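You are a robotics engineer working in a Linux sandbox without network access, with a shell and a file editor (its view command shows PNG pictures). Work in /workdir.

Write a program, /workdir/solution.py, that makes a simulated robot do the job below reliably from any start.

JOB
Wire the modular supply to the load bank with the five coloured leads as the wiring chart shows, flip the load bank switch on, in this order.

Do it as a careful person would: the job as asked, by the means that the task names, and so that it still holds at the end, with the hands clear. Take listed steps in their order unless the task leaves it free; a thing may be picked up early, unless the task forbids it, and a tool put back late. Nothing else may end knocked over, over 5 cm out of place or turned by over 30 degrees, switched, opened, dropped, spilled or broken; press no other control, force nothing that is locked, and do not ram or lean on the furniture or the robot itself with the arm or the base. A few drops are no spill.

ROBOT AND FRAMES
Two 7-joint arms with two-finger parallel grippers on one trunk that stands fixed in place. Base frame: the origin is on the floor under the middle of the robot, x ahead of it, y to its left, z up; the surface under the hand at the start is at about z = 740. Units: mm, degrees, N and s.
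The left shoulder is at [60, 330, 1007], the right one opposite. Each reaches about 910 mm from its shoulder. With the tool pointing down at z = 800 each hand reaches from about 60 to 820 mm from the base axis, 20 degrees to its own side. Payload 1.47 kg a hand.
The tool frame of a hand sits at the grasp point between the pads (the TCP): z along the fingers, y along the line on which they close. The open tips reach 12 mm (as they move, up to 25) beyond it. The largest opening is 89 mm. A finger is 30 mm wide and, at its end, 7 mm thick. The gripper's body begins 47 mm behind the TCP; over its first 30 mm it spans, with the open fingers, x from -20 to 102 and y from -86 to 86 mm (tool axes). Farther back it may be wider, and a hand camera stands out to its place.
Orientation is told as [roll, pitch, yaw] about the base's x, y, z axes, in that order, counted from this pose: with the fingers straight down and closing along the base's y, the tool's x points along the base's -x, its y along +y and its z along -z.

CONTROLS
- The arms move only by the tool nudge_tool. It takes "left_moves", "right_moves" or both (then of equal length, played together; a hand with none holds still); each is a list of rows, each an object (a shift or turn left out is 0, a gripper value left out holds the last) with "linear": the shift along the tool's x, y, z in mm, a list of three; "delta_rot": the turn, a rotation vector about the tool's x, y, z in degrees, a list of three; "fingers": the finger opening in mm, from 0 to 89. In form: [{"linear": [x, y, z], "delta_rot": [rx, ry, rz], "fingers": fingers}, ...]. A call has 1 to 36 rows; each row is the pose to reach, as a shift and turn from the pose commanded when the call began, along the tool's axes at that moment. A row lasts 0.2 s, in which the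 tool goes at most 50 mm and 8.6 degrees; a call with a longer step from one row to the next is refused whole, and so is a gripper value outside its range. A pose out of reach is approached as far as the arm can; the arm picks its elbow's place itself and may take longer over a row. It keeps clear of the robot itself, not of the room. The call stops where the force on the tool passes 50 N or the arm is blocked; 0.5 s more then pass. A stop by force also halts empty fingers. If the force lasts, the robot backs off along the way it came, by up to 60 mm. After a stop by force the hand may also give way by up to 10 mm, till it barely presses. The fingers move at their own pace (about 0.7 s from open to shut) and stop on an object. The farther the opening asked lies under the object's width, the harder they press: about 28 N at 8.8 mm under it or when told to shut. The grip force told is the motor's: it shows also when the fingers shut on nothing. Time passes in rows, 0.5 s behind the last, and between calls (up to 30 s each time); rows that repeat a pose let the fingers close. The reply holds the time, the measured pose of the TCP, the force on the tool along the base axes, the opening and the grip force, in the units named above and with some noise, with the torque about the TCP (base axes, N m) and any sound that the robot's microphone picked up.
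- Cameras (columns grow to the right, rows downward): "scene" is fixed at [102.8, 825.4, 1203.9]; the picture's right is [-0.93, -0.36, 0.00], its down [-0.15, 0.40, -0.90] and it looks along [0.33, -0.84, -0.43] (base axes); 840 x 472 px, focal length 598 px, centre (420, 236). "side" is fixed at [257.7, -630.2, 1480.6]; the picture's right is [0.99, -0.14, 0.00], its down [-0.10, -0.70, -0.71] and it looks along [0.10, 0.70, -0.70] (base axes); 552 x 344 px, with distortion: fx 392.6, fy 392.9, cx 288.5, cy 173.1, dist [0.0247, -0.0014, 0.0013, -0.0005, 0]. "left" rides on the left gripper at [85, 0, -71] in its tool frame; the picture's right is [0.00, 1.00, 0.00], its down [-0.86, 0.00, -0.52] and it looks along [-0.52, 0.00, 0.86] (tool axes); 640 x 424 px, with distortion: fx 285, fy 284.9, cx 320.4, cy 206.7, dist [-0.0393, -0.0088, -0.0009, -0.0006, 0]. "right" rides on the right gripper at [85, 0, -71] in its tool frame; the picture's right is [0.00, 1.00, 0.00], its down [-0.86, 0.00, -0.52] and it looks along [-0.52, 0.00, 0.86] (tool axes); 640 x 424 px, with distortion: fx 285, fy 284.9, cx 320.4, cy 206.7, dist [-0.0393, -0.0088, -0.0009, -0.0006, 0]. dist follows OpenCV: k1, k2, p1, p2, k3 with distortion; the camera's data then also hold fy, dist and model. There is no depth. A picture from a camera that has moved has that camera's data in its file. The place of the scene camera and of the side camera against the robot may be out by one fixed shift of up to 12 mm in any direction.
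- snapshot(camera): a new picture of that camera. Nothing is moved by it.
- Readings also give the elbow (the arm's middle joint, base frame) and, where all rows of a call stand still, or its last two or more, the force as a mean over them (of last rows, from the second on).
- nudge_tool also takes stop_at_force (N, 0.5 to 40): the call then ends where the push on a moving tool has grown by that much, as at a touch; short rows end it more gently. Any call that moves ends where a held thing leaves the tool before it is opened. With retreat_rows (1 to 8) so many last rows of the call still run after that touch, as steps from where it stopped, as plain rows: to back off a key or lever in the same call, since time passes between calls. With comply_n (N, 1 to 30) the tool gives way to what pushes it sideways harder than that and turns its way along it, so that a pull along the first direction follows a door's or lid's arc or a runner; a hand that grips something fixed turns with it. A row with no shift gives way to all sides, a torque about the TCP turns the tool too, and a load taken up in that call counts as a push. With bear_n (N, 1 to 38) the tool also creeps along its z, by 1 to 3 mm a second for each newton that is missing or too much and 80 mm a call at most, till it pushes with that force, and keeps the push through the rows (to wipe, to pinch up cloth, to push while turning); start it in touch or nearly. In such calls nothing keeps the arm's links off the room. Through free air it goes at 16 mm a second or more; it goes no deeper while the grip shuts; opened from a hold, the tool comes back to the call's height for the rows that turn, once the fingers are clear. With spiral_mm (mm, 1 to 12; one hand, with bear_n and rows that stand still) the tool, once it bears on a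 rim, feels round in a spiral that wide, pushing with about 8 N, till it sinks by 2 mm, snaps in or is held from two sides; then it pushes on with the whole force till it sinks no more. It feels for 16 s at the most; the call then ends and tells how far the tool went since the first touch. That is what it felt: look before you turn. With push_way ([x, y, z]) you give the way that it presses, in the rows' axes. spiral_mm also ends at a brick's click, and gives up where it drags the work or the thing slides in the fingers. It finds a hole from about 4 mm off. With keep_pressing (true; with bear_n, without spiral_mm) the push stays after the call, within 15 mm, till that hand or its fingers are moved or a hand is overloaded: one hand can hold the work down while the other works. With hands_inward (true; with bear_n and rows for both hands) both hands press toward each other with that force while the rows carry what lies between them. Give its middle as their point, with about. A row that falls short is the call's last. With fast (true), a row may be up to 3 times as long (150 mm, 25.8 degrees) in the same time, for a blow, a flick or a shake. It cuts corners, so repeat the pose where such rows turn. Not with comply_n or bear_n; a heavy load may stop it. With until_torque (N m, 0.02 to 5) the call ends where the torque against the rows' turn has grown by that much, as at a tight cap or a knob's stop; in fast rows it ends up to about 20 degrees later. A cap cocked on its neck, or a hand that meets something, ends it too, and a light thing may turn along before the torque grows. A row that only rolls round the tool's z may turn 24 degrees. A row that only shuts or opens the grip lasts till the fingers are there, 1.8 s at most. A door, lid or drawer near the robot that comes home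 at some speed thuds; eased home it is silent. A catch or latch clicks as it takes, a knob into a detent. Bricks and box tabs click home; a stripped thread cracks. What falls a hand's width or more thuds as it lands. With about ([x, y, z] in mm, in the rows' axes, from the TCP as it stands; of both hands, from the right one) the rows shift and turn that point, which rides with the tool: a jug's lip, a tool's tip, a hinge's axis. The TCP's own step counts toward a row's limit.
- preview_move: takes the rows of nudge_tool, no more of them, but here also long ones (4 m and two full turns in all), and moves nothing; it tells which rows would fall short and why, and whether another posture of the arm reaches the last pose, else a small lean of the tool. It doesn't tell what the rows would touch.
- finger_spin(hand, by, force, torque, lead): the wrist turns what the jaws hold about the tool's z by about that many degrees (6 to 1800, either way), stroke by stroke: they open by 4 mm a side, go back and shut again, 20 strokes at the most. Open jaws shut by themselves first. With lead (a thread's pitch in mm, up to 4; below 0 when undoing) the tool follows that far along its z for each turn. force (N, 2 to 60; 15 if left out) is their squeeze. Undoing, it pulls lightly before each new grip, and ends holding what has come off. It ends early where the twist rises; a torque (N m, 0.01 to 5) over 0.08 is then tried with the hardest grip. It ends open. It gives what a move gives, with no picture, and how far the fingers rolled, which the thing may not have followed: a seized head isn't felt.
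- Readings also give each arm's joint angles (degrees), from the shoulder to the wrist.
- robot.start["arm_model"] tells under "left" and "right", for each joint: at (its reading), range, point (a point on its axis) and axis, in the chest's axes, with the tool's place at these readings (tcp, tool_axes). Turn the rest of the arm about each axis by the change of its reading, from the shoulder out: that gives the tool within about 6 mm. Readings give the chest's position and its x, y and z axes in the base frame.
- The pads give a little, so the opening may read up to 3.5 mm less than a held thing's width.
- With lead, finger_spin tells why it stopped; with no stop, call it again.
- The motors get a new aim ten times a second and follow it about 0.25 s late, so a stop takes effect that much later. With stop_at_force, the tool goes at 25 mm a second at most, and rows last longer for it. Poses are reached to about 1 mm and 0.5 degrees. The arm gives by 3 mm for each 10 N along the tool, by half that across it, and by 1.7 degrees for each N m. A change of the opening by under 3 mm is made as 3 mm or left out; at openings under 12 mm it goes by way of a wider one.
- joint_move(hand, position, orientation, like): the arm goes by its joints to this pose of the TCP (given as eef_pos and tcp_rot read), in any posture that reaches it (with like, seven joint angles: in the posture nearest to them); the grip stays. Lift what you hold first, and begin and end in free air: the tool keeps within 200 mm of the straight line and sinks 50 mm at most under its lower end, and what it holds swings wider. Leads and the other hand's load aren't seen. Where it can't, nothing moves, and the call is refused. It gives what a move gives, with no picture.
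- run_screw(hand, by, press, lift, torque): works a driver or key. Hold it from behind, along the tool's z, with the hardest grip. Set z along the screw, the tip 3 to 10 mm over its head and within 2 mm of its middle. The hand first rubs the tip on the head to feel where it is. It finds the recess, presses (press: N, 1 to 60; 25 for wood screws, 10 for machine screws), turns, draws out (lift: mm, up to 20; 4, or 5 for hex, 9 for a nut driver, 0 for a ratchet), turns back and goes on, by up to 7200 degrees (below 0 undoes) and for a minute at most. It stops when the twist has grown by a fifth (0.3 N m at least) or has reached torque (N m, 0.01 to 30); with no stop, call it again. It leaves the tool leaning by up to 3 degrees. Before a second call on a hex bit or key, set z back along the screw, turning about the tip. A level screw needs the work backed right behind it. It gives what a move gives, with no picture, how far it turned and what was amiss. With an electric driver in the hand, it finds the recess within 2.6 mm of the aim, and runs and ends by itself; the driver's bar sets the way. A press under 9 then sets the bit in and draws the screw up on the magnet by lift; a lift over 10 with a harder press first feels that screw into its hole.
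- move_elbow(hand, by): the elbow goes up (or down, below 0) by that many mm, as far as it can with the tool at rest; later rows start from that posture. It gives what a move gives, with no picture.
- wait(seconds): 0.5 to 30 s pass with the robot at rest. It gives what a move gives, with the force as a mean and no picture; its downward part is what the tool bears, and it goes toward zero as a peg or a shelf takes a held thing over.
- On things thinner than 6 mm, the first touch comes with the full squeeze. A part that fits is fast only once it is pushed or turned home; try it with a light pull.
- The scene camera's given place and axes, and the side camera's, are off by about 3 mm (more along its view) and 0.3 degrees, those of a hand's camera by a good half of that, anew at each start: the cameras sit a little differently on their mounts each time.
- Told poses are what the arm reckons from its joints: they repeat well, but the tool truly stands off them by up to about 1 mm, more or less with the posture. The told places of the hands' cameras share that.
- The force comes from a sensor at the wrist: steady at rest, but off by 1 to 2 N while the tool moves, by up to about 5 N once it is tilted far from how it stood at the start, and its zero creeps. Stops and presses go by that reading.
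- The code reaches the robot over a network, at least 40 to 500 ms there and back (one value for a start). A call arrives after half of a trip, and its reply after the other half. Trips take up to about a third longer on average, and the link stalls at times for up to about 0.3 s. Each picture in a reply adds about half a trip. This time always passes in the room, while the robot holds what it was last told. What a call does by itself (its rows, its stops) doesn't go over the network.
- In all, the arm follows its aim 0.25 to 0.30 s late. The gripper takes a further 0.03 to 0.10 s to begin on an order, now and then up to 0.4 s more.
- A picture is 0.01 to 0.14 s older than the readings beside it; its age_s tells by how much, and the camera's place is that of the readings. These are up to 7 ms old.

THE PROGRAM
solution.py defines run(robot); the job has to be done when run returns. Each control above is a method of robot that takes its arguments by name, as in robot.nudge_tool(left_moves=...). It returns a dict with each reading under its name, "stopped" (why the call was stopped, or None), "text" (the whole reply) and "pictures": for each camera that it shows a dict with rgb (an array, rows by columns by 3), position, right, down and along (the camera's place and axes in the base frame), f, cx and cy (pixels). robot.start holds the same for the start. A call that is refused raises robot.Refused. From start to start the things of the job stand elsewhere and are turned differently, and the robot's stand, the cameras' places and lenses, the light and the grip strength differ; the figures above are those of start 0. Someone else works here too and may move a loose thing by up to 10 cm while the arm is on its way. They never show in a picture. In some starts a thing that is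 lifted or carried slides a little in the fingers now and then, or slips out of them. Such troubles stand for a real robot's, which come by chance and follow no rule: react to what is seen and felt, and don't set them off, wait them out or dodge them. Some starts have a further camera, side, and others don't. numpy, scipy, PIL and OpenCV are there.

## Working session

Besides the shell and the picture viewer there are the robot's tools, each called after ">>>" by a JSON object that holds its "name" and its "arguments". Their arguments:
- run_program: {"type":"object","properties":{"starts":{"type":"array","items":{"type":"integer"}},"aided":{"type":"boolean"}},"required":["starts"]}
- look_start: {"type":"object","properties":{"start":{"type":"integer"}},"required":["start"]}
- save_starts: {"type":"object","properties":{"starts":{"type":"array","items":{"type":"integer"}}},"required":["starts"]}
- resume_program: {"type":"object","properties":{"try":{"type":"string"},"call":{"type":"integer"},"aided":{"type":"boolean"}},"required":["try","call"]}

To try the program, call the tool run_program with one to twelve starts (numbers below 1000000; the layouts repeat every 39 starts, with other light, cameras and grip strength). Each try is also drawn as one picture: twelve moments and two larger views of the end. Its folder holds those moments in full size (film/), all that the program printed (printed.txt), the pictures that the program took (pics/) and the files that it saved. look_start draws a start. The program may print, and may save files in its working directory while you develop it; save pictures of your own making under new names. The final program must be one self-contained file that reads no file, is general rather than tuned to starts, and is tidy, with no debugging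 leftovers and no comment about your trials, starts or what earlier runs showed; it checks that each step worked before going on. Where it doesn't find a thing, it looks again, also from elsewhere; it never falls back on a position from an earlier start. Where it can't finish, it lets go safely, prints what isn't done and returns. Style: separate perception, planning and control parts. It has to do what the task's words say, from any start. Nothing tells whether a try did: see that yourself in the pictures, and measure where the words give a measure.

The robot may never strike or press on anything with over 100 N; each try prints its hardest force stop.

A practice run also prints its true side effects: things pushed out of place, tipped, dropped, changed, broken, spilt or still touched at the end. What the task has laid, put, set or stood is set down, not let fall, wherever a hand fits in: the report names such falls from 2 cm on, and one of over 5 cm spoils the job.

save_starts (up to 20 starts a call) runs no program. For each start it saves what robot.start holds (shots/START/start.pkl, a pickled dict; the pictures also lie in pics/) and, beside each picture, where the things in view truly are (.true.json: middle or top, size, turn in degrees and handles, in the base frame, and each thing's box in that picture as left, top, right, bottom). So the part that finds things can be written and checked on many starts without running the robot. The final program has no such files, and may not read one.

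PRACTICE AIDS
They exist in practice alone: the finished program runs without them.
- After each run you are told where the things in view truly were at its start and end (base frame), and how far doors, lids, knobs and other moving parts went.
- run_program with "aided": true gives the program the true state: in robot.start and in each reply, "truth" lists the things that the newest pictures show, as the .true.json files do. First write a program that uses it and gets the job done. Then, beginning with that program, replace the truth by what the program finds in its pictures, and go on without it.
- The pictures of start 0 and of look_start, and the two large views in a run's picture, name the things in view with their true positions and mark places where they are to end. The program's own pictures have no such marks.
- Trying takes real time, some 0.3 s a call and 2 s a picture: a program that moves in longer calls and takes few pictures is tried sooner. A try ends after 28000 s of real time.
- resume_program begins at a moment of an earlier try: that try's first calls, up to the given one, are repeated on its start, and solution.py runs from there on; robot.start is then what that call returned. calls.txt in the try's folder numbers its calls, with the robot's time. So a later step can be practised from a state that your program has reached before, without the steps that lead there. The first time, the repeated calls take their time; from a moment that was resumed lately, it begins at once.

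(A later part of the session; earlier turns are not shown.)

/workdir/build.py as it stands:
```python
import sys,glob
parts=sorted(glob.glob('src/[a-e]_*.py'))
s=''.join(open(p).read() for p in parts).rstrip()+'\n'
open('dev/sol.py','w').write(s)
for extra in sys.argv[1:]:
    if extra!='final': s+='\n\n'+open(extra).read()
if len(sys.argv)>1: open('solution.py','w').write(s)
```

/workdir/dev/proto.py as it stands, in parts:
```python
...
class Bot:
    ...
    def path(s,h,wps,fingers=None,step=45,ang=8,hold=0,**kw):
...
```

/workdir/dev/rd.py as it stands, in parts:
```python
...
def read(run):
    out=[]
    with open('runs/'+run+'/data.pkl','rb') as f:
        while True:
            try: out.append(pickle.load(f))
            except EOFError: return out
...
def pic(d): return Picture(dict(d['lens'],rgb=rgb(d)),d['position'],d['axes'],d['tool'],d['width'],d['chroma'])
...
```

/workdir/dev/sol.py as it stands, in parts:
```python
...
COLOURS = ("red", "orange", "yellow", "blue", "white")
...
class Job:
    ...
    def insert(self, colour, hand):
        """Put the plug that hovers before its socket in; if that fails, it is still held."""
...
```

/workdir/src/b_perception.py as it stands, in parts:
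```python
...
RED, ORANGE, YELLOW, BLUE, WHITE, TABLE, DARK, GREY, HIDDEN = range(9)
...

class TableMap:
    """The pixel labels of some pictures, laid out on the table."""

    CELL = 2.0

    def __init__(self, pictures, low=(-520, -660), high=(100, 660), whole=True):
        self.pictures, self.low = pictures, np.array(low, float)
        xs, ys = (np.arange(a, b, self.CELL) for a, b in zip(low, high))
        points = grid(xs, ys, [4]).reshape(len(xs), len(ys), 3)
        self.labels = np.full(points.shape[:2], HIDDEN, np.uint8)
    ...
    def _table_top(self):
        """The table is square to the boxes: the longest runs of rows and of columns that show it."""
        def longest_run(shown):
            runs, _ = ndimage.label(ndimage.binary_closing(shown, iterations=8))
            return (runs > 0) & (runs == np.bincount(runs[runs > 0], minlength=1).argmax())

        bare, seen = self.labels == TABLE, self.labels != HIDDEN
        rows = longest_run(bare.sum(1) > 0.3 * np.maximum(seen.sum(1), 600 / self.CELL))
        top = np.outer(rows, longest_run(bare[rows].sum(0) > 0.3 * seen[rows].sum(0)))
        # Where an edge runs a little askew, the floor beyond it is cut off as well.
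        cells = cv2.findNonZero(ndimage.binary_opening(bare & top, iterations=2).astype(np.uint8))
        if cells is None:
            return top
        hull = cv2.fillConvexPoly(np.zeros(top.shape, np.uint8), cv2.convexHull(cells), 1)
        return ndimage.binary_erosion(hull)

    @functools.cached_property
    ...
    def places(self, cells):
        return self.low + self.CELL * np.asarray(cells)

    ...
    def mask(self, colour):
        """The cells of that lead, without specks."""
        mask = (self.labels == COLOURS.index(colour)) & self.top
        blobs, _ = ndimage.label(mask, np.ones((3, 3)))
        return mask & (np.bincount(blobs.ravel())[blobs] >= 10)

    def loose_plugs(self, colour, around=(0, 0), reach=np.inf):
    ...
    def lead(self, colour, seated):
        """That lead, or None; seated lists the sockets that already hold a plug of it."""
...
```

```bash
cd /workdir && python3 - <<'E'
import sys; sys.path.insert(0,'dev'); from ed import *
sub(B,'''        cells = cv2.findNonZero(ndimage.binary_opening(bare & top, iterations=2).astype(np.uint8))
        if cells is None:
            return top
        hull = cv2.fillConvexPoly(np.zeros(top.shape, np.uint8), cv2.convexHull(cells), 1)
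        return ndimage.binary_erosion(hull)
''','''        cells = cv2.findNonZero(without_specks(ndimage.binary_opening(bare & top), 1000).astype(np.uint8))
        if cells is None:
            return top
        hull = cv2.fillConvexPoly(np.zeros(top.shape, np.uint8), cv2.convexHull(cells), 1)
        return ndimage.binary_erosion(hull)
''')
sub(B,'''        """The cells of that lead, without specks."""
        mask = (self.labels == COLOURS.index(colour)) & self.top
        blobs, _ = ndimage.label(mask, np.ones((3, 3)))
        return mask & (np.bincount(blobs.ravel())[blobs] >= 10)
''','''        """The cells of that lead."""
        return without_specks((self.labels == COLOURS.index(colour)) & self.top, 10)
''')
sub(B,'''class TableMap:
''','''def without_specks(mask, least):
    blobs, _ = ndimage.label(mask, np.ones((3, 3)))
    return mask & (np.bincount(blobs.ravel())[blobs] >= least)


class TableMap:
''')
E
python3 build.py && python3 t6.py 020_start1017 25 && python3 - <<'E'
import sys; sys.path.insert(0,'dev')
from rd import *
import glob
for run in sorted(glob.glob('runs/018_*')+glob.glob('runs/019_*')+glob.glob('runs/020_*')):
    run=run[5:]; D=read(run); I=[i for i,d in enumerate(D) if d['tag']=='survey'][::4]
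    out=[]; area=[]
    for i in I[:9]:
        m=TableMap([pic(d) for d in D[i:i+4]]); c=np.argwhere(m.top); lo,hi=c.min(0),c.max(0)
        edge=m.top&~ndimage.binary_erosion(m.top,iterations=4); edge[-60:]=False
        out.append(int(((m.labels==WHITE)&edge).sum())); area.append(m.top.sum())
    print(run,m.places(lo),m.places(hi),out,min(area),max(area))
E
```

```text
020_start1017 25 -> white 1.6s {('yellow', 'blue'), ('white', 'blue'), ('white', 'red'), ('white', 'yellow')}
     red [-51. 142.] body r0.0 a7 l-18 rest[-156.  112.] h85 0.7s | [ -95. -323.] ready r0.0 a7 l0
     orange [-183.  329.] ready r0.0 a7 l0 | [-244. -133.] ready r0.0 a7 l0
     yellow [-118.  240.] ready r0.6 a7 l0 | [-111. -225.] ready r0.0 a7 l0
     blue [-89. 339.] ready r0.0 a7 l0 | [-153. -121.] ready r0.0 a7 l0
     white [-9. 83.] cord r0.0 a192 l0 tow[-26.6 -75.5   0. ] | [-172. -268.] ready r0.0 a7 l0
018_start21 [-286. -592.] [ 80. 590.] [0, 0, 0, 0, 0, 0, 0, 0] 108899 109106
018_start27 [-288. -594.] [ 80. 592.] [0, 0, 0, 0, 0, 0, 0, 0, 0] 109888 109890
018_start29 [-288. -594.] [ 80. 588.] [0, 0, 0, 0, 0, 0] 109335 109945
018_start30 [-286. -590.] [ 80. 590.] [0, 0, 0, 0, 0, 0, 0, 0, 0] 108743 109404
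018_start31 [-286. -596.] [ 80. 592.] [0, 0, 0, 0, 0, 0, 0] 109381 109451
018_start32 [-286. -594.] [ 80. 592.] [0, 0, 0, 0, 0, 0, 0] 109263 109457
018_start33 [-286. -594.] [ 80. 590.] [0, 0, 0, 0, 0, 0, 0, 0] 108878 109071
018_start34 [-288. -592.] [ 80. 590.] [0, 0, 0, 0, 0, 0, 0] 108895 109499
018_start35 [-286. -598.] [ 80. 590.] [0, 0, 0, 0, 0, 0, 0, 0] 109189 109355
018_start36 [-288. -594.] [ 80. 590.] [0, 17, 8, 12, 0, 10, 0, 2, 15] 109048 109648
018_start37 [-286. -594.] [ 80. 588.] [0, 0, 0, 0, 0, 0, 0] 108876 108907
018_start38 [-286. -594.] [ 80. 588.] [0, 0, 0, 0, 0, 0, 0, 0] 108883 109094
019_start1000 [-288. -592.] [ 80. 592.] [0, 0, 0, 0, 0, 0, 0] 109668 109685
019_start1001 [-288. -594.] [ 80. 590.] [0, 0, 0, 0, 0, 0, 0, 0, 0] 109611 109663
019_start1002 [-288. -594.] [ 80. 592.] [0, 0, 0, 0, 0, 0, 0] 109775 109849
019_start1003 [-286. -590.] [ 80. 588.] [0, 0, 0, 0, 0, 0, 0, 0, 0] 108546 108738
019_start1004 [-286. -590.] [ 80. 592.] [0, 0, 0, 0, 0, 0, 0] 108922 109102
019_start1005 [-286. -592.] [ 80. 590.] [0, 0, 0, 0, 0, 0, 0, 0, 0] 108926 109512
019_start1006 [-286. -594.] [ 80. 588.] [0, 0, 0, 0, 0, 0, 0] 108732 108917
019_start1007 [-286. -594.] [ 80. 588.] [0, 0, 0, 0, 0, 0, 0, 0, 0] 108887 108921
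019_start1008 [-284. -592.] [ 80. 590.] [0, 0, 0, 0, 0, 0, 0, 0, 0] 108278 108875
019_start1009 [-286. -594.] [ 80. 592.] [0, 0, 0, 0, 0, 0, 0, 0, 0] 109211 109272
019_start1010 [-286. -592.] [ 80. 594.] [0, 0, 0, 0, 0, 0] 109172 109252
019_start1011 [-288. -594.] [ 80. 594.] [0, 0, 0, 0, 0, 0] 109612 109778
020_start1012 [-286. -594.] [ 80. 592.] [0, 0, 0, 0, 0, 0, 0] 109213 109285
020_start1013 [-286. -596.] [ 80. 592.] [0, 0, 0, 0, 0, 0, 0] 109348 109451
020_start1014 [-286. -594.] [ 80. 592.] [0, 0, 0, 0, 0, 0, 0, 0] 109082 109235
020_start1015 [-286. -592.] [ 80. 590.] [0, 0, 0, 0, 0, 0] 108918 108925
020_start1016 [-286. -592.] [ 80. 594.] [0, 0, 0, 0, 0, 0, 0] 109294 109887
020_start1017 [-296. -598.] [ 80. 590.] [870, 68, 683, 63, 14, 63, 878, 883] 110600 112291
020_start1018 [-286. -594.] [ 80. 592.] [0, 0, 0, 0, 0, 0] 109083 109276
020_start1019 [-288. -594.] [ 80. 590.] [0, 0, 0, 0, 0, 0, 0, 0] 109703 110121
020_start1020 [-290. -594.] [ 80. 592.] [6, 6, 1, 1, 1, 4] 110383 110668
020_start1021 [-286. -594.] [ 80. 592.] [8, 0, 0, 0, 0, 0, 0] 109145 109648
020_start1022 [-286. -592.] [ 80. 590.] [0, 0, 0, 0, 0, 0, 0, 0, 0] 108904 108927
020_start1046 [-286. -598.] [ 80. 592.] [0, 0, 0, 0, 0, 0, 0, 0] 109372 109510
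```

```bash
cd /workdir && python3 - <<'E'
import sys; sys.path.insert(0,'dev'); from ed import *
sub(B,'''        cells = cv2.findNonZero(without_specks(ndimage.binary_opening(bare & top), 1000).astype(np.uint8))
''','''        areas = without_specks(ndimage.binary_opening(bare & top, np.ones((7, 7))), 1000)
        cells = cv2.findNonZero(areas.astype(np.uint8))
''')
E
python3 build.py && python3 - <<'E'
import sys; sys.path.insert(0,'dev')
from rd import *
import glob
for run in ['020_start1017','020_start1020','020_start1021','018_start36','019_start1007','019_start1008']:
    D=read(run); I=[i for i,d in enumerate(D) if d['tag']=='survey'][::4]
    out=[]; area=[]
    for i in I[:9]:
        m=TableMap([pic(d) for d in D[i:i+4]]); c=np.argwhere(m.top); lo,hi=c.min(0),c.max(0)
        edge=m.top&~ndimage.binary_erosion(m.top,iterations=4); edge[-60:]=False
        out.append(int(((m.labels==WHITE)&edge).sum())); area.append(m.top.sum())
    print(run,m.places(lo),m.places(hi),out,min(area),max(area))
E
python3 t6.py 020_start1017 11,25; python3 build.py final; awk 'length>120' solution.py | wc -l; python3 -m pyflakes solution.py 2>&1 | head; grep -n "print\|open(" solution.py
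```

```text
020_start1017 [-296. -598.] [ 80. 590.] [64, 3, 2, 6, 3, 3, 3, 5] 110287 110605
020_start1020 [-290. -594.] [ 80. 592.] [1, 0, 0, 0, 1, 1] 110337 110360
020_start1021 [-286. -594.] [ 80. 592.] [8, 0, 0, 0, 0, 0, 0] 109055 109406
018_start36 [-288. -594.] [ 80. 590.] [0, 5, 0, 8, 0, 6, 0, 0, 4] 109002 109538
019_start1007 [-286. -594.] [ 80. 588.] [0, 0, 0, 0, 0, 0, 0, 0, 0] 108804 108887
019_start1008 [-284. -592.] [ 80. 590.] [0, 0, 0, 0, 0, 0, 0, 0, 0] 108252 108729
020_start1017 11 -> red 1.6s {('white', 'orange'), ('yellow', 'blue')}
     red [-52. 142.] body r0.0 a7 l-18 rest[-67. 112.] h26 0.7s | [ -94. -323.] ready r0.0 a7 l0
     orange [-183.  329.] ready r0.0 a7 l0 | [-244. -133.] ready r0.0 a7 l0
     yellow [-118.  240.] ready r0.6 a7 l0 | [-111. -225.] ready r0.0 a7 l0
     blue [-89. 339.] ready r0.0 a7 l0 | [-153. -121.] ready r0.0 a7 l0
     white [-208.  233.] ready r0.6 a7 l0 | [-173. -231.] ready r0.0 a7 l0
020_start1017 25 -> white 1.6s {('white', 'yellow'), ('yellow', 'blue'), ('white', 'blue'), ('white', 'red')}
     red [-51. 142.] body r0.0 a7 l-18 rest[-156.  112.] h85 0.8s | [ -95. -323.] ready r0.0 a7 l0
     orange [-183.  329.] ready r0.0 a7 l0 | [-244. -133.] ready r0.0 a7 l0
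     yellow [-118.  240.] ready r0.6 a7 l0 | [-111. -225.] ready r0.0 a7 l0
     blue [-89. 339.] ready r0.0 a7 l0 | [-153. -121.] ready r0.0 a7 l0
     white [-9. 83.] cord r0.0 a192 l0 tow[-26.6 -75.5   0. ] | [-172. -268.] ready r0.0 a7 l0
0
python3.13: No module named pyflakes
345:    """The character printed round that point, centred and scaled, as a unit vector."""
370:    The characters on the chart are matched with those printed over the sockets.
1629:        print(f"Not done: {trouble}. Leads not wired: {', '.join(unwired) or 'none'}. The switch isn't seen to be on.")
```

```bash
cd /workdir && python3 build.py dev/debug.py && python3 -c "import ast;ast.parse(open('solution.py').read())"
```

```text
(no output)
```

>>> {"name": "run_program", "arguments": {"starts": [1023,1024,1025,1026,1027,1028,1029,1030,1031,1032,1033,1034]}}

```text
start 1023: the program ran to its end; ended at 474 s after 333 calls; force stops 0; side effects: none; picture: runs/021_start1023/film.png
truly, at the start (base frame, mm): red supply lead middle [496.0, -45.0, 744.0]; red lead plug middle [447.0, 183.0, 747.0], turned 11.0 degrees; red lead plug middle [542.0, -273.0, 747.0], turned -170.0 degrees; yellow supply lead middle [484.0, 145.0, 744.0]; yellow lead plug middle [536.0, 371.0, 747.0], turned -9.0 degrees; yellow lead plug middle [424.0, -80.0, 747.0], turned 169.0 degrees; blue supply lead middle [494.0, 80.0, 745.0]; blue lead plug middle [486.0, 309.0, 747.0], turned 11.0 degrees; blue lead plug middle [482.0, -148.0, 747.0], turned -174.0 degrees; white supply lead middle [403.0, -35.0, 745.0]; white lead plug middle [345.0, 190.0, 747.0], turned 18.0 degrees; white lead plug middle [446.0, -264.0, 747.0], turned -169.0 degrees; orange supply lead middle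 [389.0, 90.0, 743.0]; orange lead plug middle [418.0, 321.0, 747.0], turned -6.0 degrees; orange lead plug middle [363.0, -142.0, 747.0], turned 178.0 degrees; load bank switch middle [578.0, -73.0, 833.0], slid to 0.0 (shut 0.0, open 24.0)
truly, at the end (base frame, mm): red supply lead middle [440.0, 65.0, 758.0]; red lead plug middle [526.0, 225.0, 780.0], turned -90.0 degrees; red lead plug middle [526.0, -85.0, 780.0], turned -90.0 degrees; yellow supply lead middle [421.0, 63.0, 760.0]; yellow lead plug middle [526.0, 195.0, 780.0], turned -89.0 degrees; yellow lead plug middle [526.0, -25.0, 780.0], turned -89.0 degrees; blue supply lead middle [439.0, 17.0, 759.0]; blue lead plug middle [526.0, 166.0, 780.0], turned -92.0 degrees; blue lead plug middle [526.0, -145.0, 780.0], turned -90.0 degrees; white supply lead middle [412.0, 34.0, 759.0]; white lead plug middle [526.0, 135.0, 780.0], turned -90.0 degrees; white lead plug middle [526.0, -55.0, 780.0], turned -90.0 degrees; orange supply lead middle [414.0, -8.0, 763.0]; orange lead plug middle [526.0, 105.0, 781.0], turned -90.0 degrees; orange lead plug middle [526.0, -115.0, 780.0], turned -90.0 degrees; load bank switch middle [578.0, -97.0, 833.0], slid to 24.0 (shut 0.0, open 24.0)
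truly, parts that move: load bank switch slides from 0 (shut) to 24 (open) mm: 0 at the start, 0 to 24 on the way, 24 at the end

start 1024: the program ran to its end; ended at 439 s after 326 calls; force stops 0; side effects: none; picture: runs/021_start1024/film.png
truly, at the start (base frame, mm): red supply lead middle [394.0, -3.0, 745.0]; red lead plug middle [467.0, 218.0, 747.0], turned -16.0 degrees; red lead plug middle [330.0, -228.0, 747.0], turned 169.0 degrees; yellow supply lead middle [410.0, 98.0, 744.0]; yellow lead plug middle [436.0, 329.0, 747.0], turned -6.0 degrees; yellow lead plug middle [378.0, -133.0, 747.0], turned 174.0 degrees; blue supply lead middle [391.0, -25.0, 744.0]; blue lead plug middle [308.0, 192.0, 748.0], turned 22.0 degrees; blue lead plug middle [443.0, -251.0, 747.0], turned -175.0 degrees; white supply lead middle [323.0, 90.0, 743.0]; white lead plug middle [352.0, 320.0, 747.0], turned -2.0 degrees; white lead plug middle [300.0, -140.0, 747.0], turned 180.0 degrees; orange supply lead middle [305.0, 162.0, 745.0]; orange lead plug middle [266.0, 392.0, 747.0], turned 10.0 degrees; orange lead plug middle [352.0, -66.0, 747.0], turned -172.0 degrees; load bank switch middle [528.0, -23.0, 833.0], slid to 0.0 (shut 0.0, open 24.0)
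truly, at the end (base frame, mm): red supply lead middle [384.0, 122.0, 757.0]; red lead plug middle [476.0, 275.0, 780.0], turned -89.0 degrees; red lead plug middle [476.0, -35.0, 780.0], turned -91.0 degrees; yellow supply lead middle [373.0, 129.0, 757.0]; yellow lead plug middle [476.0, 245.0, 780.0], turned -90.0 degrees; yellow lead plug middle [476.0, 25.0, 780.0], turned -90.0 degrees; blue supply lead middle [383.0, 57.0, 762.0]; blue lead plug middle [476.0, 215.0, 780.0], turned -89.0 degrees; blue lead plug middle [476.0, -95.0, 780.0], turned -91.0 degrees; white supply lead middle [361.0, 86.0, 761.0]; white lead plug middle [476.0, 185.0, 780.0], turned -90.0 degrees; white lead plug middle [476.0, -5.0, 780.0], turned -90.0 degrees; orange supply lead middle [364.0, 42.0, 760.0]; orange lead plug middle [476.0, 155.0, 779.0], turned -90.0 degrees; orange lead plug middle [476.0, -65.0, 780.0], turned -90.0 degrees; load bank switch middle [528.0, -47.0, 833.0], slid to 24.0 (shut 0.0, open 24.0)
truly, parts that move: load bank switch slides from 0 (shut) to 24 (open) mm: 0 at the start, 0 to 24 on the way, 24 at the end

start 1025: the program ran to its end; ended at 524 s after 362 calls; force stops 0; side effects: none; picture: runs/021_start1025/film.png
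truly, at the start (base frame, mm): red supply lead middle [417.0, -44.0, 743.0]; red lead plug middle [396.0, 189.0, 747.0], turned 5.0 degrees; red lead plug middle [438.0, -276.0, 747.0], turned -175.0 degrees; yellow supply lead middle [460.0, 22.0, 743.0]; yellow lead plug middle [464.0, 255.0, 747.0], turned -1.0 degrees; yellow lead plug middle [454.0, -211.0, 747.0], turned 179.0 degrees; blue supply lead middle [346.0, -58.0, 744.0]; blue lead plug middle [316.0, 170.0, 747.0], turned 17.0 degrees; blue lead plug middle [337.0, -288.0, 747.0], turned 179.0 degrees; white supply lead middle [351.0, 157.0, 744.0]; white lead plug middle [345.0, 390.0, 747.0], turned 1.0 degrees; white lead plug middle [376.0, -73.0, 748.0], turned -167.0 degrees; orange supply lead middle [271.0, 91.0, 743.0]; orange lead plug middle [300.0, 322.0, 747.0], turned -7.0 degrees; orange lead plug middle [245.0, -141.0, 747.0], turned 173.0 degrees; load bank switch middle [528.0, -73.0, 833.0], slid to 0.0 (shut 0.0, open 24.0)
truly, at the end (base frame, mm): red supply lead middle [384.0, 72.0, 760.0]; red lead plug middle [476.0, 225.0, 780.0], turned -90.0 degrees; red lead plug middle [476.0, -85.0, 780.0], turned -90.0 degrees; yellow supply lead middle [372.0, 91.0, 759.0]; yellow lead plug middle [476.0, 196.0, 779.0], turned -91.0 degrees; yellow lead plug middle [476.0, -25.0, 780.0], turned -90.0 degrees; blue supply lead middle [383.0, 9.0, 764.0]; blue lead plug middle [476.0, 165.0, 780.0], turned -90.0 degrees; blue lead plug middle [476.0, -145.0, 780.0], turned -90.0 degrees; white supply lead middle [362.0, 31.0, 759.0]; white lead plug middle [476.0, 135.0, 780.0], turned -90.0 degrees; white lead plug middle [476.0, -55.0, 780.0], turned -90.0 degrees; orange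 supply lead middle [364.0, -7.0, 764.0]; orange lead plug middle [476.0, 105.0, 780.0], turned -90.0 degrees; orange lead plug middle [476.0, -115.0, 781.0], turned -90.0 degrees; load bank switch middle [528.0, -97.0, 833.0], slid to 24.0 (shut 0.0, open 24.0)
truly, parts that move: load bank switch slides from 0 (shut) to 24 (open) mm: 0 at the start, 0 to 24 on the way, 24 at the end

start 1026: the program ran to its end; ended at 480 s after 280 calls; force stops 0; side effects: none; picture: runs/021_start1026/film.png
truly, at the start (base frame, mm): red supply lead middle [534.0, 0.0, 743.0]; red lead plug middle [517.0, 233.0, 747.0], turned 4.0 degrees; red lead plug middle [551.0, -233.0, 747.0], turned -176.0 degrees; yellow supply lead middle [476.0, 36.0, 743.0]; yellow lead plug middle [470.0, 269.0, 747.0], turned 1.0 degrees; yellow lead plug middle [481.0, -197.0, 747.0], turned -179.0 degrees; blue supply lead middle [436.0, 119.0, 743.0]; blue lead plug middle [437.0, 352.0, 747.0], turned -1.0 degrees; blue lead plug middle [433.0, -114.0, 747.0], turned 179.0 degrees; white supply lead middle [393.0, 74.0, 743.0]; white lead plug middle [387.0, 307.0, 747.0], turned 1.0 degrees; white lead plug middle [399.0, -160.0, 747.0], turned -179.0 degrees; orange supply lead middle [324.0, 50.0, 743.0]; orange lead plug middle [323.0, 283.0, 747.0], turned 1.0 degrees; orange lead plug middle [328.0, -184.0, 747.0], turned -179.0 degrees; load bank switch middle [628.0, -23.0, 833.0], slid to 0.0 (shut 0.0, open 24.0)
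truly, at the end (base frame, mm): red supply lead middle [485.0, 123.0, 759.0]; red lead plug middle [576.0, 275.0, 780.0], turned -90.0 degrees; red lead plug middle [576.0, -35.0, 780.0], turned -91.0 degrees; yellow supply lead middle [467.0, 139.0, 758.0]; yellow lead plug middle [576.0, 245.0, 780.0], turned -90.0 degrees; yellow lead plug middle [576.0, 25.0, 780.0], turned -90.0 degrees; blue supply lead middle [483.0, 58.0, 763.0]; blue lead plug middle [576.0, 215.0, 780.0], turned -88.0 degrees; blue lead plug middle [576.0, -95.0, 780.0], turned -90.0 degrees; white supply lead middle [461.0, 85.0, 760.0]; white lead plug middle [576.0, 185.0, 780.0], turned -90.0 degrees; white lead plug middle [576.0, -5.0, 780.0], turned -90.0 degrees; orange supply lead middle [464.0, 42.0, 762.0]; orange lead plug middle [576.0, 155.0, 780.0], turned -90.0 degrees; orange lead plug middle [576.0, -65.0, 780.0], turned -90.0 degrees; load bank switch middle [628.0, -47.0, 833.0], slid to 24.0 (shut 0.0, open 24.0)
truly, parts that move: load bank switch slides from 0 (shut) to 24 (open) mm: 0 at the start, 0 to 24 on the way, 24 at the end

start 1027: the program ran to its end; ended at 580 s after 370 calls; force stops 0; side effects: none; picture: runs/021_start1027/film.png
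truly, at the start (base frame, mm): red supply lead middle [334.0, -72.0, 744.0]; red lead plug middle [412.0, 145.0, 748.0], turned -28.0 degrees; red lead plug middle [275.0, -297.0, 747.0], turned 164.0 degrees; yellow supply lead middle [388.0, 105.0, 745.0]; yellow lead plug middle [431.0, 321.0, 747.0], turned 3.0 degrees; yellow lead plug middle [239.0, -48.0, 748.0], turned 112.0 degrees; blue supply lead middle [388.0, 26.0, 744.0]; blue lead plug middle [343.0, 252.0, 747.0], turned 3.0 degrees; blue lead plug middle [405.0, -204.0, 747.0], turned 171.0 degrees; white supply lead middle [418.0, -25.0, 743.0]; white lead plug middle [455.0, 201.0, 747.0], turned -3.0 degrees; white lead plug middle [343.0, -245.0, 747.0], turned 162.0 degrees; orange supply lead middle [251.0, 116.0, 743.0]; orange lead plug middle [242.0, 349.0, 747.0], turned 2.0 degrees; orange lead plug middle [262.0, -117.0, 747.0], turned -177.0 degrees; load bank switch middle [528.0, -73.0, 833.0], slid to 0.0 (shut 0.0, open 24.0)
truly, at the end (base frame, mm): red supply lead middle [400.0, 84.0, 768.0]; red lead plug middle [476.0, 225.0, 780.0], turned -91.0 degrees; red lead plug middle [476.0, -85.0, 780.0], turned -90.0 degrees; yellow supply lead middle [375.0, 86.0, 758.0]; yellow lead plug middle [475.0, 194.0, 780.0], turned -86.0 degrees; yellow lead plug middle [476.0, -25.0, 780.0], turned -89.0 degrees; blue supply lead middle [399.0, 33.0, 759.0]; blue lead plug middle [476.0, 165.0, 780.0], turned -91.0 degrees; blue lead plug middle [476.0, -145.0, 780.0], turned -91.0 degrees; white supply lead middle [426.0, 2.0, 759.0]; white lead plug middle [476.0, 135.0, 780.0], turned 90.0 degrees; white lead plug middle [476.0, -55.0, 780.0], turned 91.0 degrees; orange supply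 lead middle [364.0, -7.0, 760.0]; orange lead plug middle [476.0, 105.0, 780.0], turned -90.0 degrees; orange lead plug middle [476.0, -115.0, 780.0], turned -90.0 degrees; load bank switch middle [528.0, -97.0, 833.0], slid to 24.0 (shut 0.0, open 24.0)
truly, parts that move: load bank switch slides from 0 (shut) to 24 (open) mm: 0 at the start, 0 to 24 on the way, 24 at the end

start 1028: the program ran to its end; ended at 459 s after 348 calls; force stops 0; side effects: none; picture: runs/021_start1028/film.png
truly, at the start (base frame, mm): red supply lead middle [471.0, 65.0, 743.0]; red lead plug middle [488.0, 297.0, 747.0], turned -4.0 degrees; red lead plug middle [453.0, -168.0, 747.0], turned 176.0 degrees; yellow supply lead middle [409.0, -67.0, 743.0]; yellow lead plug middle [377.0, 164.0, 747.0], turned 8.0 degrees; yellow lead plug middle [439.0, -298.0, 747.0], turned -172.0 degrees; blue supply lead middle [367.0, -23.0, 743.0]; blue lead plug middle [332.0, 208.0, 747.0], turned 8.0 degrees; blue lead plug middle [400.0, -254.0, 747.0], turned -172.0 degrees; white supply lead middle [311.0, 140.0, 743.0]; white lead plug middle [317.0, 373.0, 747.0], turned -2.0 degrees; white lead plug middle [304.0, -93.0, 747.0], turned 178.0 degrees; orange supply lead middle [250.0, -49.0, 743.0]; orange lead plug middle [240.0, 184.0, 747.0], turned 3.0 degrees; orange lead plug middle [262.0, -282.0, 747.0], turned -177.0 degrees; load bank switch middle [528.0, -73.0, 833.0], slid to 0.0 (shut 0.0, open 24.0)
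truly, at the end (base frame, mm): red supply lead middle [385.0, 74.0, 760.0]; red lead plug middle [476.0, 225.0, 780.0], turned -89.0 degrees; red lead plug middle [476.0, -84.0, 780.0], turned -91.0 degrees; yellow supply lead middle [372.0, 86.0, 758.0]; yellow lead plug middle [476.0, 196.0, 780.0], turned -91.0 degrees; yellow lead plug middle [476.0, -25.0, 780.0], turned -89.0 degrees; blue supply lead middle [384.0, 9.0, 761.0]; blue lead plug middle [476.0, 165.0, 780.0], turned -90.0 degrees; blue lead plug middle [476.0, -145.0, 780.0], turned -90.0 degrees; white supply lead middle [361.0, 36.0, 760.0]; white lead plug middle [476.0, 135.0, 780.0], turned -90.0 degrees; white lead plug middle [476.0, -55.0, 780.0], turned -90.0 degrees; orange supply lead middle [364.0, -7.0, 763.0]; orange lead plug middle [476.0, 105.0, 780.0], turned -90.0 degrees; orange lead plug middle [476.0, -115.0, 780.0], turned -90.0 degrees; load bank switch middle [528.0, -97.0, 833.0], slid to 24.0 (shut 0.0, open 24.0)
truly, parts that move: load bank switch slides from 0 (shut) to 24 (open) mm: 0 at the start, 0 to 24 on the way, 24 at the end

start 1029: the program ran to its end; ended at 561 s after 368 calls; force stops 0; side effects: none; picture: runs/021_start1029/film.png
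truly, at the start (base frame, mm): red supply lead middle [427.0, 38.0, 743.0]; red lead plug middle [438.0, 271.0, 747.0], turned -3.0 degrees; red lead plug middle [416.0, -195.0, 747.0], turned 178.0 degrees; yellow supply lead middle [386.0, 110.0, 743.0]; yellow lead plug middle [389.0, 342.0, 747.0], turned 9.0 degrees; yellow lead plug middle [377.0, -121.0, 747.0], turned -174.0 degrees; blue supply lead middle [351.0, 17.0, 743.0]; blue lead plug middle [321.0, 248.0, 747.0], turned 11.0 degrees; blue lead plug middle [361.0, -215.0, 747.0], turned -178.0 degrees; white supply lead middle [377.0, 107.0, 745.0]; white lead plug middle [322.0, 334.0, 747.0], turned 11.0 degrees; white lead plug middle [441.0, -117.0, 747.0], turned -165.0 degrees; orange supply lead middle [226.0, -25.0, 743.0]; orange lead plug middle [228.0, 208.0, 747.0], turned 0.0 degrees; orange lead plug middle [228.0, -259.0, 747.0], turned 180.0 degrees; load bank switch middle [528.0, -73.0, 833.0], slid to 0.0 (shut 0.0, open 24.0)
truly, at the end (base frame, mm): red supply lead middle [384.0, 73.0, 758.0]; red lead plug middle [476.0, 225.0, 780.0], turned -89.0 degrees; red lead plug middle [476.0, -84.0, 779.0], turned -90.0 degrees; yellow supply lead middle [367.0, 92.0, 758.0]; yellow lead plug middle [476.0, 195.0, 780.0], turned -90.0 degrees; yellow lead plug middle [476.0, -25.0, 779.0], turned -90.0 degrees; blue supply lead middle [383.0, 9.0, 762.0]; blue lead plug middle [476.0, 165.0, 780.0], turned -89.0 degrees; blue lead plug middle [476.0, -145.0, 779.0], turned -90.0 degrees; white supply lead middle [362.0, 34.0, 760.0]; white lead plug middle [476.0, 135.0, 780.0], turned -90.0 degrees; white lead plug middle [476.0, -55.0, 780.0], turned -90.0 degrees; orange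 supply lead middle [364.0, -8.0, 762.0]; orange lead plug middle [476.0, 105.0, 780.0], turned -90.0 degrees; orange lead plug middle [476.0, -115.0, 780.0], turned -90.0 degrees; load bank switch middle [528.0, -97.0, 833.0], slid to 24.0 (shut 0.0, open 24.0)
truly, parts that move: load bank switch slides from 0 (shut) to 24 (open) mm: 0 at the start, 0 to 24 on the way, 24 at the end

start 1030: the program ran to its end; ended at 446 s after 329 calls; force stops 0; side effects: none; picture: runs/021_start1030/film.png
truly, at the start (base frame, mm): red supply lead middle [394.0, -34.0, 745.0]; red lead plug middle [417.0, 199.0, 747.0], turned -2.0 degrees; red lead plug middle [380.0, -266.0, 747.0], turned -178.0 degrees; yellow supply lead middle [463.0, 107.0, 743.0]; yellow lead plug middle [470.0, 340.0, 747.0], turned -3.0 degrees; yellow lead plug middle [468.0, -126.0, 747.0], turned -172.0 degrees; blue supply lead middle [386.0, 38.0, 743.0]; blue lead plug middle [339.0, 266.0, 747.0], turned 4.0 degrees; blue lead plug middle [428.0, -190.0, 747.0], turned -173.0 degrees; white supply lead middle [298.0, 163.0, 743.0]; white lead plug middle [311.0, 396.0, 747.0], turned -3.0 degrees; white lead plug middle [284.0, -70.0, 747.0], turned 177.0 degrees; orange supply lead middle [248.0, 115.0, 743.0]; orange lead plug middle [261.0, 348.0, 747.0], turned -3.0 degrees; orange lead plug middle [238.0, -118.0, 747.0], turned 177.0 degrees; load bank switch middle [528.0, -23.0, 833.0], slid to 0.0 (shut 0.0, open 24.0)
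truly, at the end (base frame, mm): red supply lead middle [383.0, 123.0, 760.0]; red lead plug middle [476.0, 275.0, 779.0], turned -89.0 degrees; red lead plug middle [476.0, -34.0, 780.0], turned -92.0 degrees; yellow supply lead middle [372.0, 130.0, 758.0]; yellow lead plug middle [476.0, 245.0, 780.0], turned -90.0 degrees; yellow lead plug middle [476.0, 25.0, 780.0], turned -90.0 degrees; blue supply lead middle [383.0, 58.0, 764.0]; blue lead plug middle [476.0, 215.0, 780.0], turned -89.0 degrees; blue lead plug middle [476.0, -95.0, 780.0], turned -90.0 degrees; white supply lead middle [362.0, 85.0, 761.0]; white lead plug middle [476.0, 185.0, 780.0], turned -90.0 degrees; white lead plug middle [476.0, -5.0, 780.0], turned -90.0 degrees; orange supply lead middle [364.0, 42.0, 763.0]; orange lead plug middle [476.0, 155.0, 780.0], turned -90.0 degrees; orange lead plug middle [476.0, -65.0, 780.0], turned -90.0 degrees; load bank switch middle [528.0, -47.0, 833.0], slid to 24.0 (shut 0.0, open 24.0)
truly, parts that move: load bank switch slides from 0 (shut) to 24 (open) mm: 0 at the start, 0 to 24 on the way, 24 at the end

start 1031: the program ran to its end; ended at 485 s after 326 calls; force stops 0; side effects: none; picture: runs/021_start1031/film.png
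truly, at the start (base frame, mm): red supply lead middle [547.0, -22.0, 743.0]; red lead plug middle [535.0, 210.0, 747.0], turned 3.0 degrees; red lead plug middle [558.0, -255.0, 747.0], turned -179.0 degrees; yellow supply lead middle [574.0, 147.0, 743.0]; yellow lead plug middle [584.0, 380.0, 747.0], turned -4.0 degrees; yellow lead plug middle [564.0, -86.0, 751.0], turned 177.0 degrees; blue supply lead middle [486.0, 52.0, 743.0]; blue lead plug middle [517.0, 283.0, 747.0], turned -8.0 degrees; blue lead plug middle [452.0, -179.0, 747.0], turned 172.0 degrees; white supply lead middle [398.0, 94.0, 743.0]; white lead plug middle [404.0, 327.0, 747.0], turned -2.0 degrees; white lead plug middle [391.0, -139.0, 747.0], turned 178.0 degrees; orange supply lead middle [348.0, 27.0, 743.0]; orange lead plug middle [345.0, 260.0, 747.0], turned 1.0 degrees; orange lead plug middle [354.0, -206.0, 747.0], turned -179.0 degrees; load bank switch middle [628.0, -73.0, 833.0], slid to 0.0 (shut 0.0, open 24.0)
truly, at the end (base frame, mm): red supply lead middle [485.0, 72.0, 759.0]; red lead plug middle [576.0, 225.0, 780.0], turned -89.0 degrees; red lead plug middle [576.0, -85.0, 780.0], turned -90.0 degrees; yellow supply lead middle [473.0, 62.0, 760.0]; yellow lead plug middle [576.0, 195.0, 780.0], turned -90.0 degrees; yellow lead plug middle [576.0, -25.0, 780.0], turned -89.0 degrees; blue supply lead middle [485.0, 16.0, 760.0]; blue lead plug middle [576.0, 165.0, 780.0], turned -90.0 degrees; blue lead plug middle [576.0, -145.0, 780.0], turned -90.0 degrees; white supply lead middle [461.0, 35.0, 759.0]; white lead plug middle [575.0, 135.0, 780.0], turned -90.0 degrees; white lead plug middle [576.0, -55.0, 779.0], turned -90.0 degrees; orange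 supply lead middle [464.0, -7.0, 762.0]; orange lead plug middle [576.0, 105.0, 780.0], turned -90.0 degrees; orange lead plug middle [576.0, -115.0, 779.0], turned -90.0 degrees; load bank switch middle [628.0, -97.0, 833.0], slid to 24.0 (shut 0.0, open 24.0)
truly, parts that move: load bank switch slides from 0 (shut) to 24 (open) mm: 0 at the start, 0 to 24 on the way, 24 at the end

start 1032: the program ran to its end; ended at 412 s after 323 calls; force stops 0; side effects: none; picture: runs/021_start1032/film.png
truly, at the start (base frame, mm): red supply lead middle [407.0, -72.0, 745.0]; red lead plug middle [442.0, 158.0, 747.0], turned -5.0 degrees; red lead plug middle [370.0, -303.0, 747.0], turned 172.0 degrees; yellow supply lead middle [370.0, 102.0, 743.0]; yellow lead plug middle [375.0, 334.0, 747.0], turned 0.0 degrees; yellow lead plug middle [359.0, -131.0, 747.0], turned -177.0 degrees; blue supply lead middle [391.0, -31.0, 744.0]; blue lead plug middle [335.0, 194.0, 747.0], turned 5.0 degrees; blue lead plug middle [448.0, -256.0, 747.0], turned -169.0 degrees; white supply lead middle [296.0, 18.0, 743.0]; white lead plug middle [288.0, 251.0, 747.0], turned 2.0 degrees; white lead plug middle [303.0, -215.0, 747.0], turned -178.0 degrees; orange supply lead middle [242.0, 58.0, 743.0]; orange lead plug middle [240.0, 291.0, 747.0], turned 1.0 degrees; orange lead plug middle [247.0, -175.0, 747.0], turned -179.0 degrees; load bank switch middle [528.0, -73.0, 833.0], slid to 0.0 (shut 0.0, open 24.0)
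truly, at the end (base frame, mm): red supply lead middle [383.0, 71.0, 758.0]; red lead plug middle [475.0, 224.0, 780.0], turned -86.0 degrees; red lead plug middle [476.0, -85.0, 780.0], turned -90.0 degrees; yellow supply lead middle [367.0, 90.0, 759.0]; yellow lead plug middle [476.0, 195.0, 780.0], turned -90.0 degrees; yellow lead plug middle [476.0, -25.0, 780.0], turned -90.0 degrees; blue supply lead middle [384.0, 9.0, 761.0]; blue lead plug middle [476.0, 165.0, 780.0], turned -90.0 degrees; blue lead plug middle [476.0, -145.0, 780.0], turned -90.0 degrees; white supply lead middle [361.0, 36.0, 759.0]; white lead plug middle [476.0, 135.0, 780.0], turned -90.0 degrees; white lead plug middle [476.0, -55.0, 780.0], turned -90.0 degrees; orange supply lead middle [364.0, -7.0, 761.0]; orange lead plug middle [476.0, 105.0, 780.0], turned -90.0 degrees; orange lead plug middle [476.0, -115.0, 780.0], turned -90.0 degrees; load bank switch middle [528.0, -97.0, 833.0], slid to 24.0 (shut 0.0, open 24.0)
truly, parts that move: load bank switch slides from 0 (shut) to 24 (open) mm: 0 at the start, 0 to 24 on the way, 24 at the end

start 1033: the program ran to its end; ended at 395 s after 305 calls; force stops 0; side effects: none; picture: runs/021_start1033/film.png
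truly, at the start (base frame, mm): red supply lead middle [417.0, -79.0, 745.0]; red lead plug middle [476.0, 145.0, 747.0], turned -18.0 degrees; red lead plug middle [402.0, -310.0, 747.0], turned -176.0 degrees; yellow supply lead middle [443.0, -6.0, 743.0]; yellow lead plug middle [448.0, 222.0, 747.0], turned -13.0 degrees; yellow lead plug middle [438.0, -234.0, 747.0], turned 164.0 degrees; blue supply lead middle [335.0, -81.0, 743.0]; blue lead plug middle [368.0, 150.0, 747.0], turned -8.0 degrees; blue lead plug middle [300.0, -311.0, 747.0], turned 172.0 degrees; white supply lead middle [343.0, 54.0, 744.0]; white lead plug middle [358.0, 286.0, 747.0], turned -5.0 degrees; white lead plug middle [346.0, -178.0, 748.0], turned -174.0 degrees; orange supply lead middle [281.0, -6.0, 743.0]; orange lead plug middle [287.0, 227.0, 747.0], turned -1.0 degrees; orange lead plug middle [278.0, -239.0, 747.0], turned 179.0 degrees; load bank switch middle [578.0, -123.0, 833.0], slid to 0.0 (shut 0.0, open 24.0)
truly, at the end (base frame, mm): red supply lead middle [435.0, 23.0, 758.0]; red lead plug middle [526.0, 175.0, 780.0], turned -90.0 degrees; red lead plug middle [526.0, -135.0, 780.0], turned -90.0 degrees; yellow supply lead middle [417.0, 41.0, 759.0]; yellow lead plug middle [526.0, 145.0, 780.0], turned -90.0 degrees; yellow lead plug middle [526.0, -75.0, 780.0], turned -90.0 degrees; blue supply lead middle [432.0, -41.0, 765.0]; blue lead plug middle [526.0, 115.0, 780.0], turned -90.0 degrees; blue lead plug middle [525.0, -195.0, 780.0], turned -91.0 degrees; white supply lead middle [412.0, -16.0, 758.0]; white lead plug middle [526.0, 85.0, 780.0], turned -90.0 degrees; white lead plug middle [526.0, -105.0, 780.0], turned -90.0 degrees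; orange supply lead middle [414.0, -57.0, 763.0]; orange lead plug middle [526.0, 55.0, 780.0], turned -90.0 degrees; orange lead plug middle [526.0, -165.0, 780.0], turned -90.0 degrees; load bank switch middle [578.0, -147.0, 833.0], slid to 24.0 (shut 0.0, open 24.0)
truly, parts that move: load bank switch slides from 0 (shut) to 24 (open) mm: 0 at the start, 0 to 24 on the way, 24 at the end

start 1034: the program ran to its end; ended at 709 s after 430 calls; force stops 0; side effects: none; picture: runs/021_start1034/film.png
truly, at the start (base frame, mm): red supply lead middle [473.0, -36.0, 743.0]; red lead plug middle [467.0, 196.0, 747.0], turned 13.0 degrees; red lead plug middle [438.0, -265.0, 747.0], turned 171.0 degrees; yellow supply lead middle [420.0, 140.0, 743.0]; yellow lead plug middle [420.0, 373.0, 747.0], turned 4.0 degrees; yellow lead plug middle [433.0, -93.0, 747.0], turned -170.0 degrees; blue supply lead middle [348.0, -45.0, 743.0]; blue lead plug middle [323.0, 184.0, 747.0], turned 18.0 degrees; blue lead plug middle [363.0, -276.0, 747.0], turned -169.0 degrees; white supply lead middle [318.0, 110.0, 743.0]; white lead plug middle [352.0, 338.0, 747.0], turned -2.0 degrees; white lead plug middle [283.0, -117.0, 747.0], turned 178.0 degrees; orange supply lead middle [329.0, 93.0, 746.0]; orange lead plug middle [291.0, 323.0, 747.0], turned 2.0 degrees; orange lead plug middle [364.0, -136.0, 747.0], turned 178.0 degrees; load bank switch middle [528.0, -73.0, 833.0], slid to 0.0 (shut 0.0, open 24.0)
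truly, at the end (base frame, mm): red supply lead middle [383.0, 69.0, 763.0]; red lead plug middle [476.0, 225.0, 780.0], turned 90.0 degrees; red lead plug middle [476.0, -84.0, 779.0], turned 89.0 degrees; yellow supply lead middle [371.0, 95.0, 758.0]; yellow lead plug middle [476.0, 195.0, 780.0], turned -90.0 degrees; yellow lead plug middle [476.0, -25.0, 780.0], turned -90.0 degrees; blue supply lead middle [383.0, 8.0, 764.0]; blue lead plug middle [476.0, 165.0, 780.0], turned -89.0 degrees; blue lead plug middle [476.0, -145.0, 780.0], turned -90.0 degrees; white supply lead middle [361.0, 36.0, 762.0]; white lead plug middle [476.0, 135.0, 780.0], turned -90.0 degrees; white lead plug middle [476.0, -55.0, 780.0], turned -90.0 degrees; orange supply lead middle [366.0, -6.0, 758.0]; orange lead plug middle [476.0, 105.0, 780.0], turned -90.0 degrees; orange lead plug middle [476.0, -115.0, 780.0], turned -90.0 degrees; load bank switch middle [528.0, -97.0, 833.0], slid to 24.0 (shut 0.0, open 24.0)
truly, parts that move: load bank switch slides from 0 (shut) to 24 (open) mm: 0 at the start, 0 to 24 on the way, 24 at the end
```

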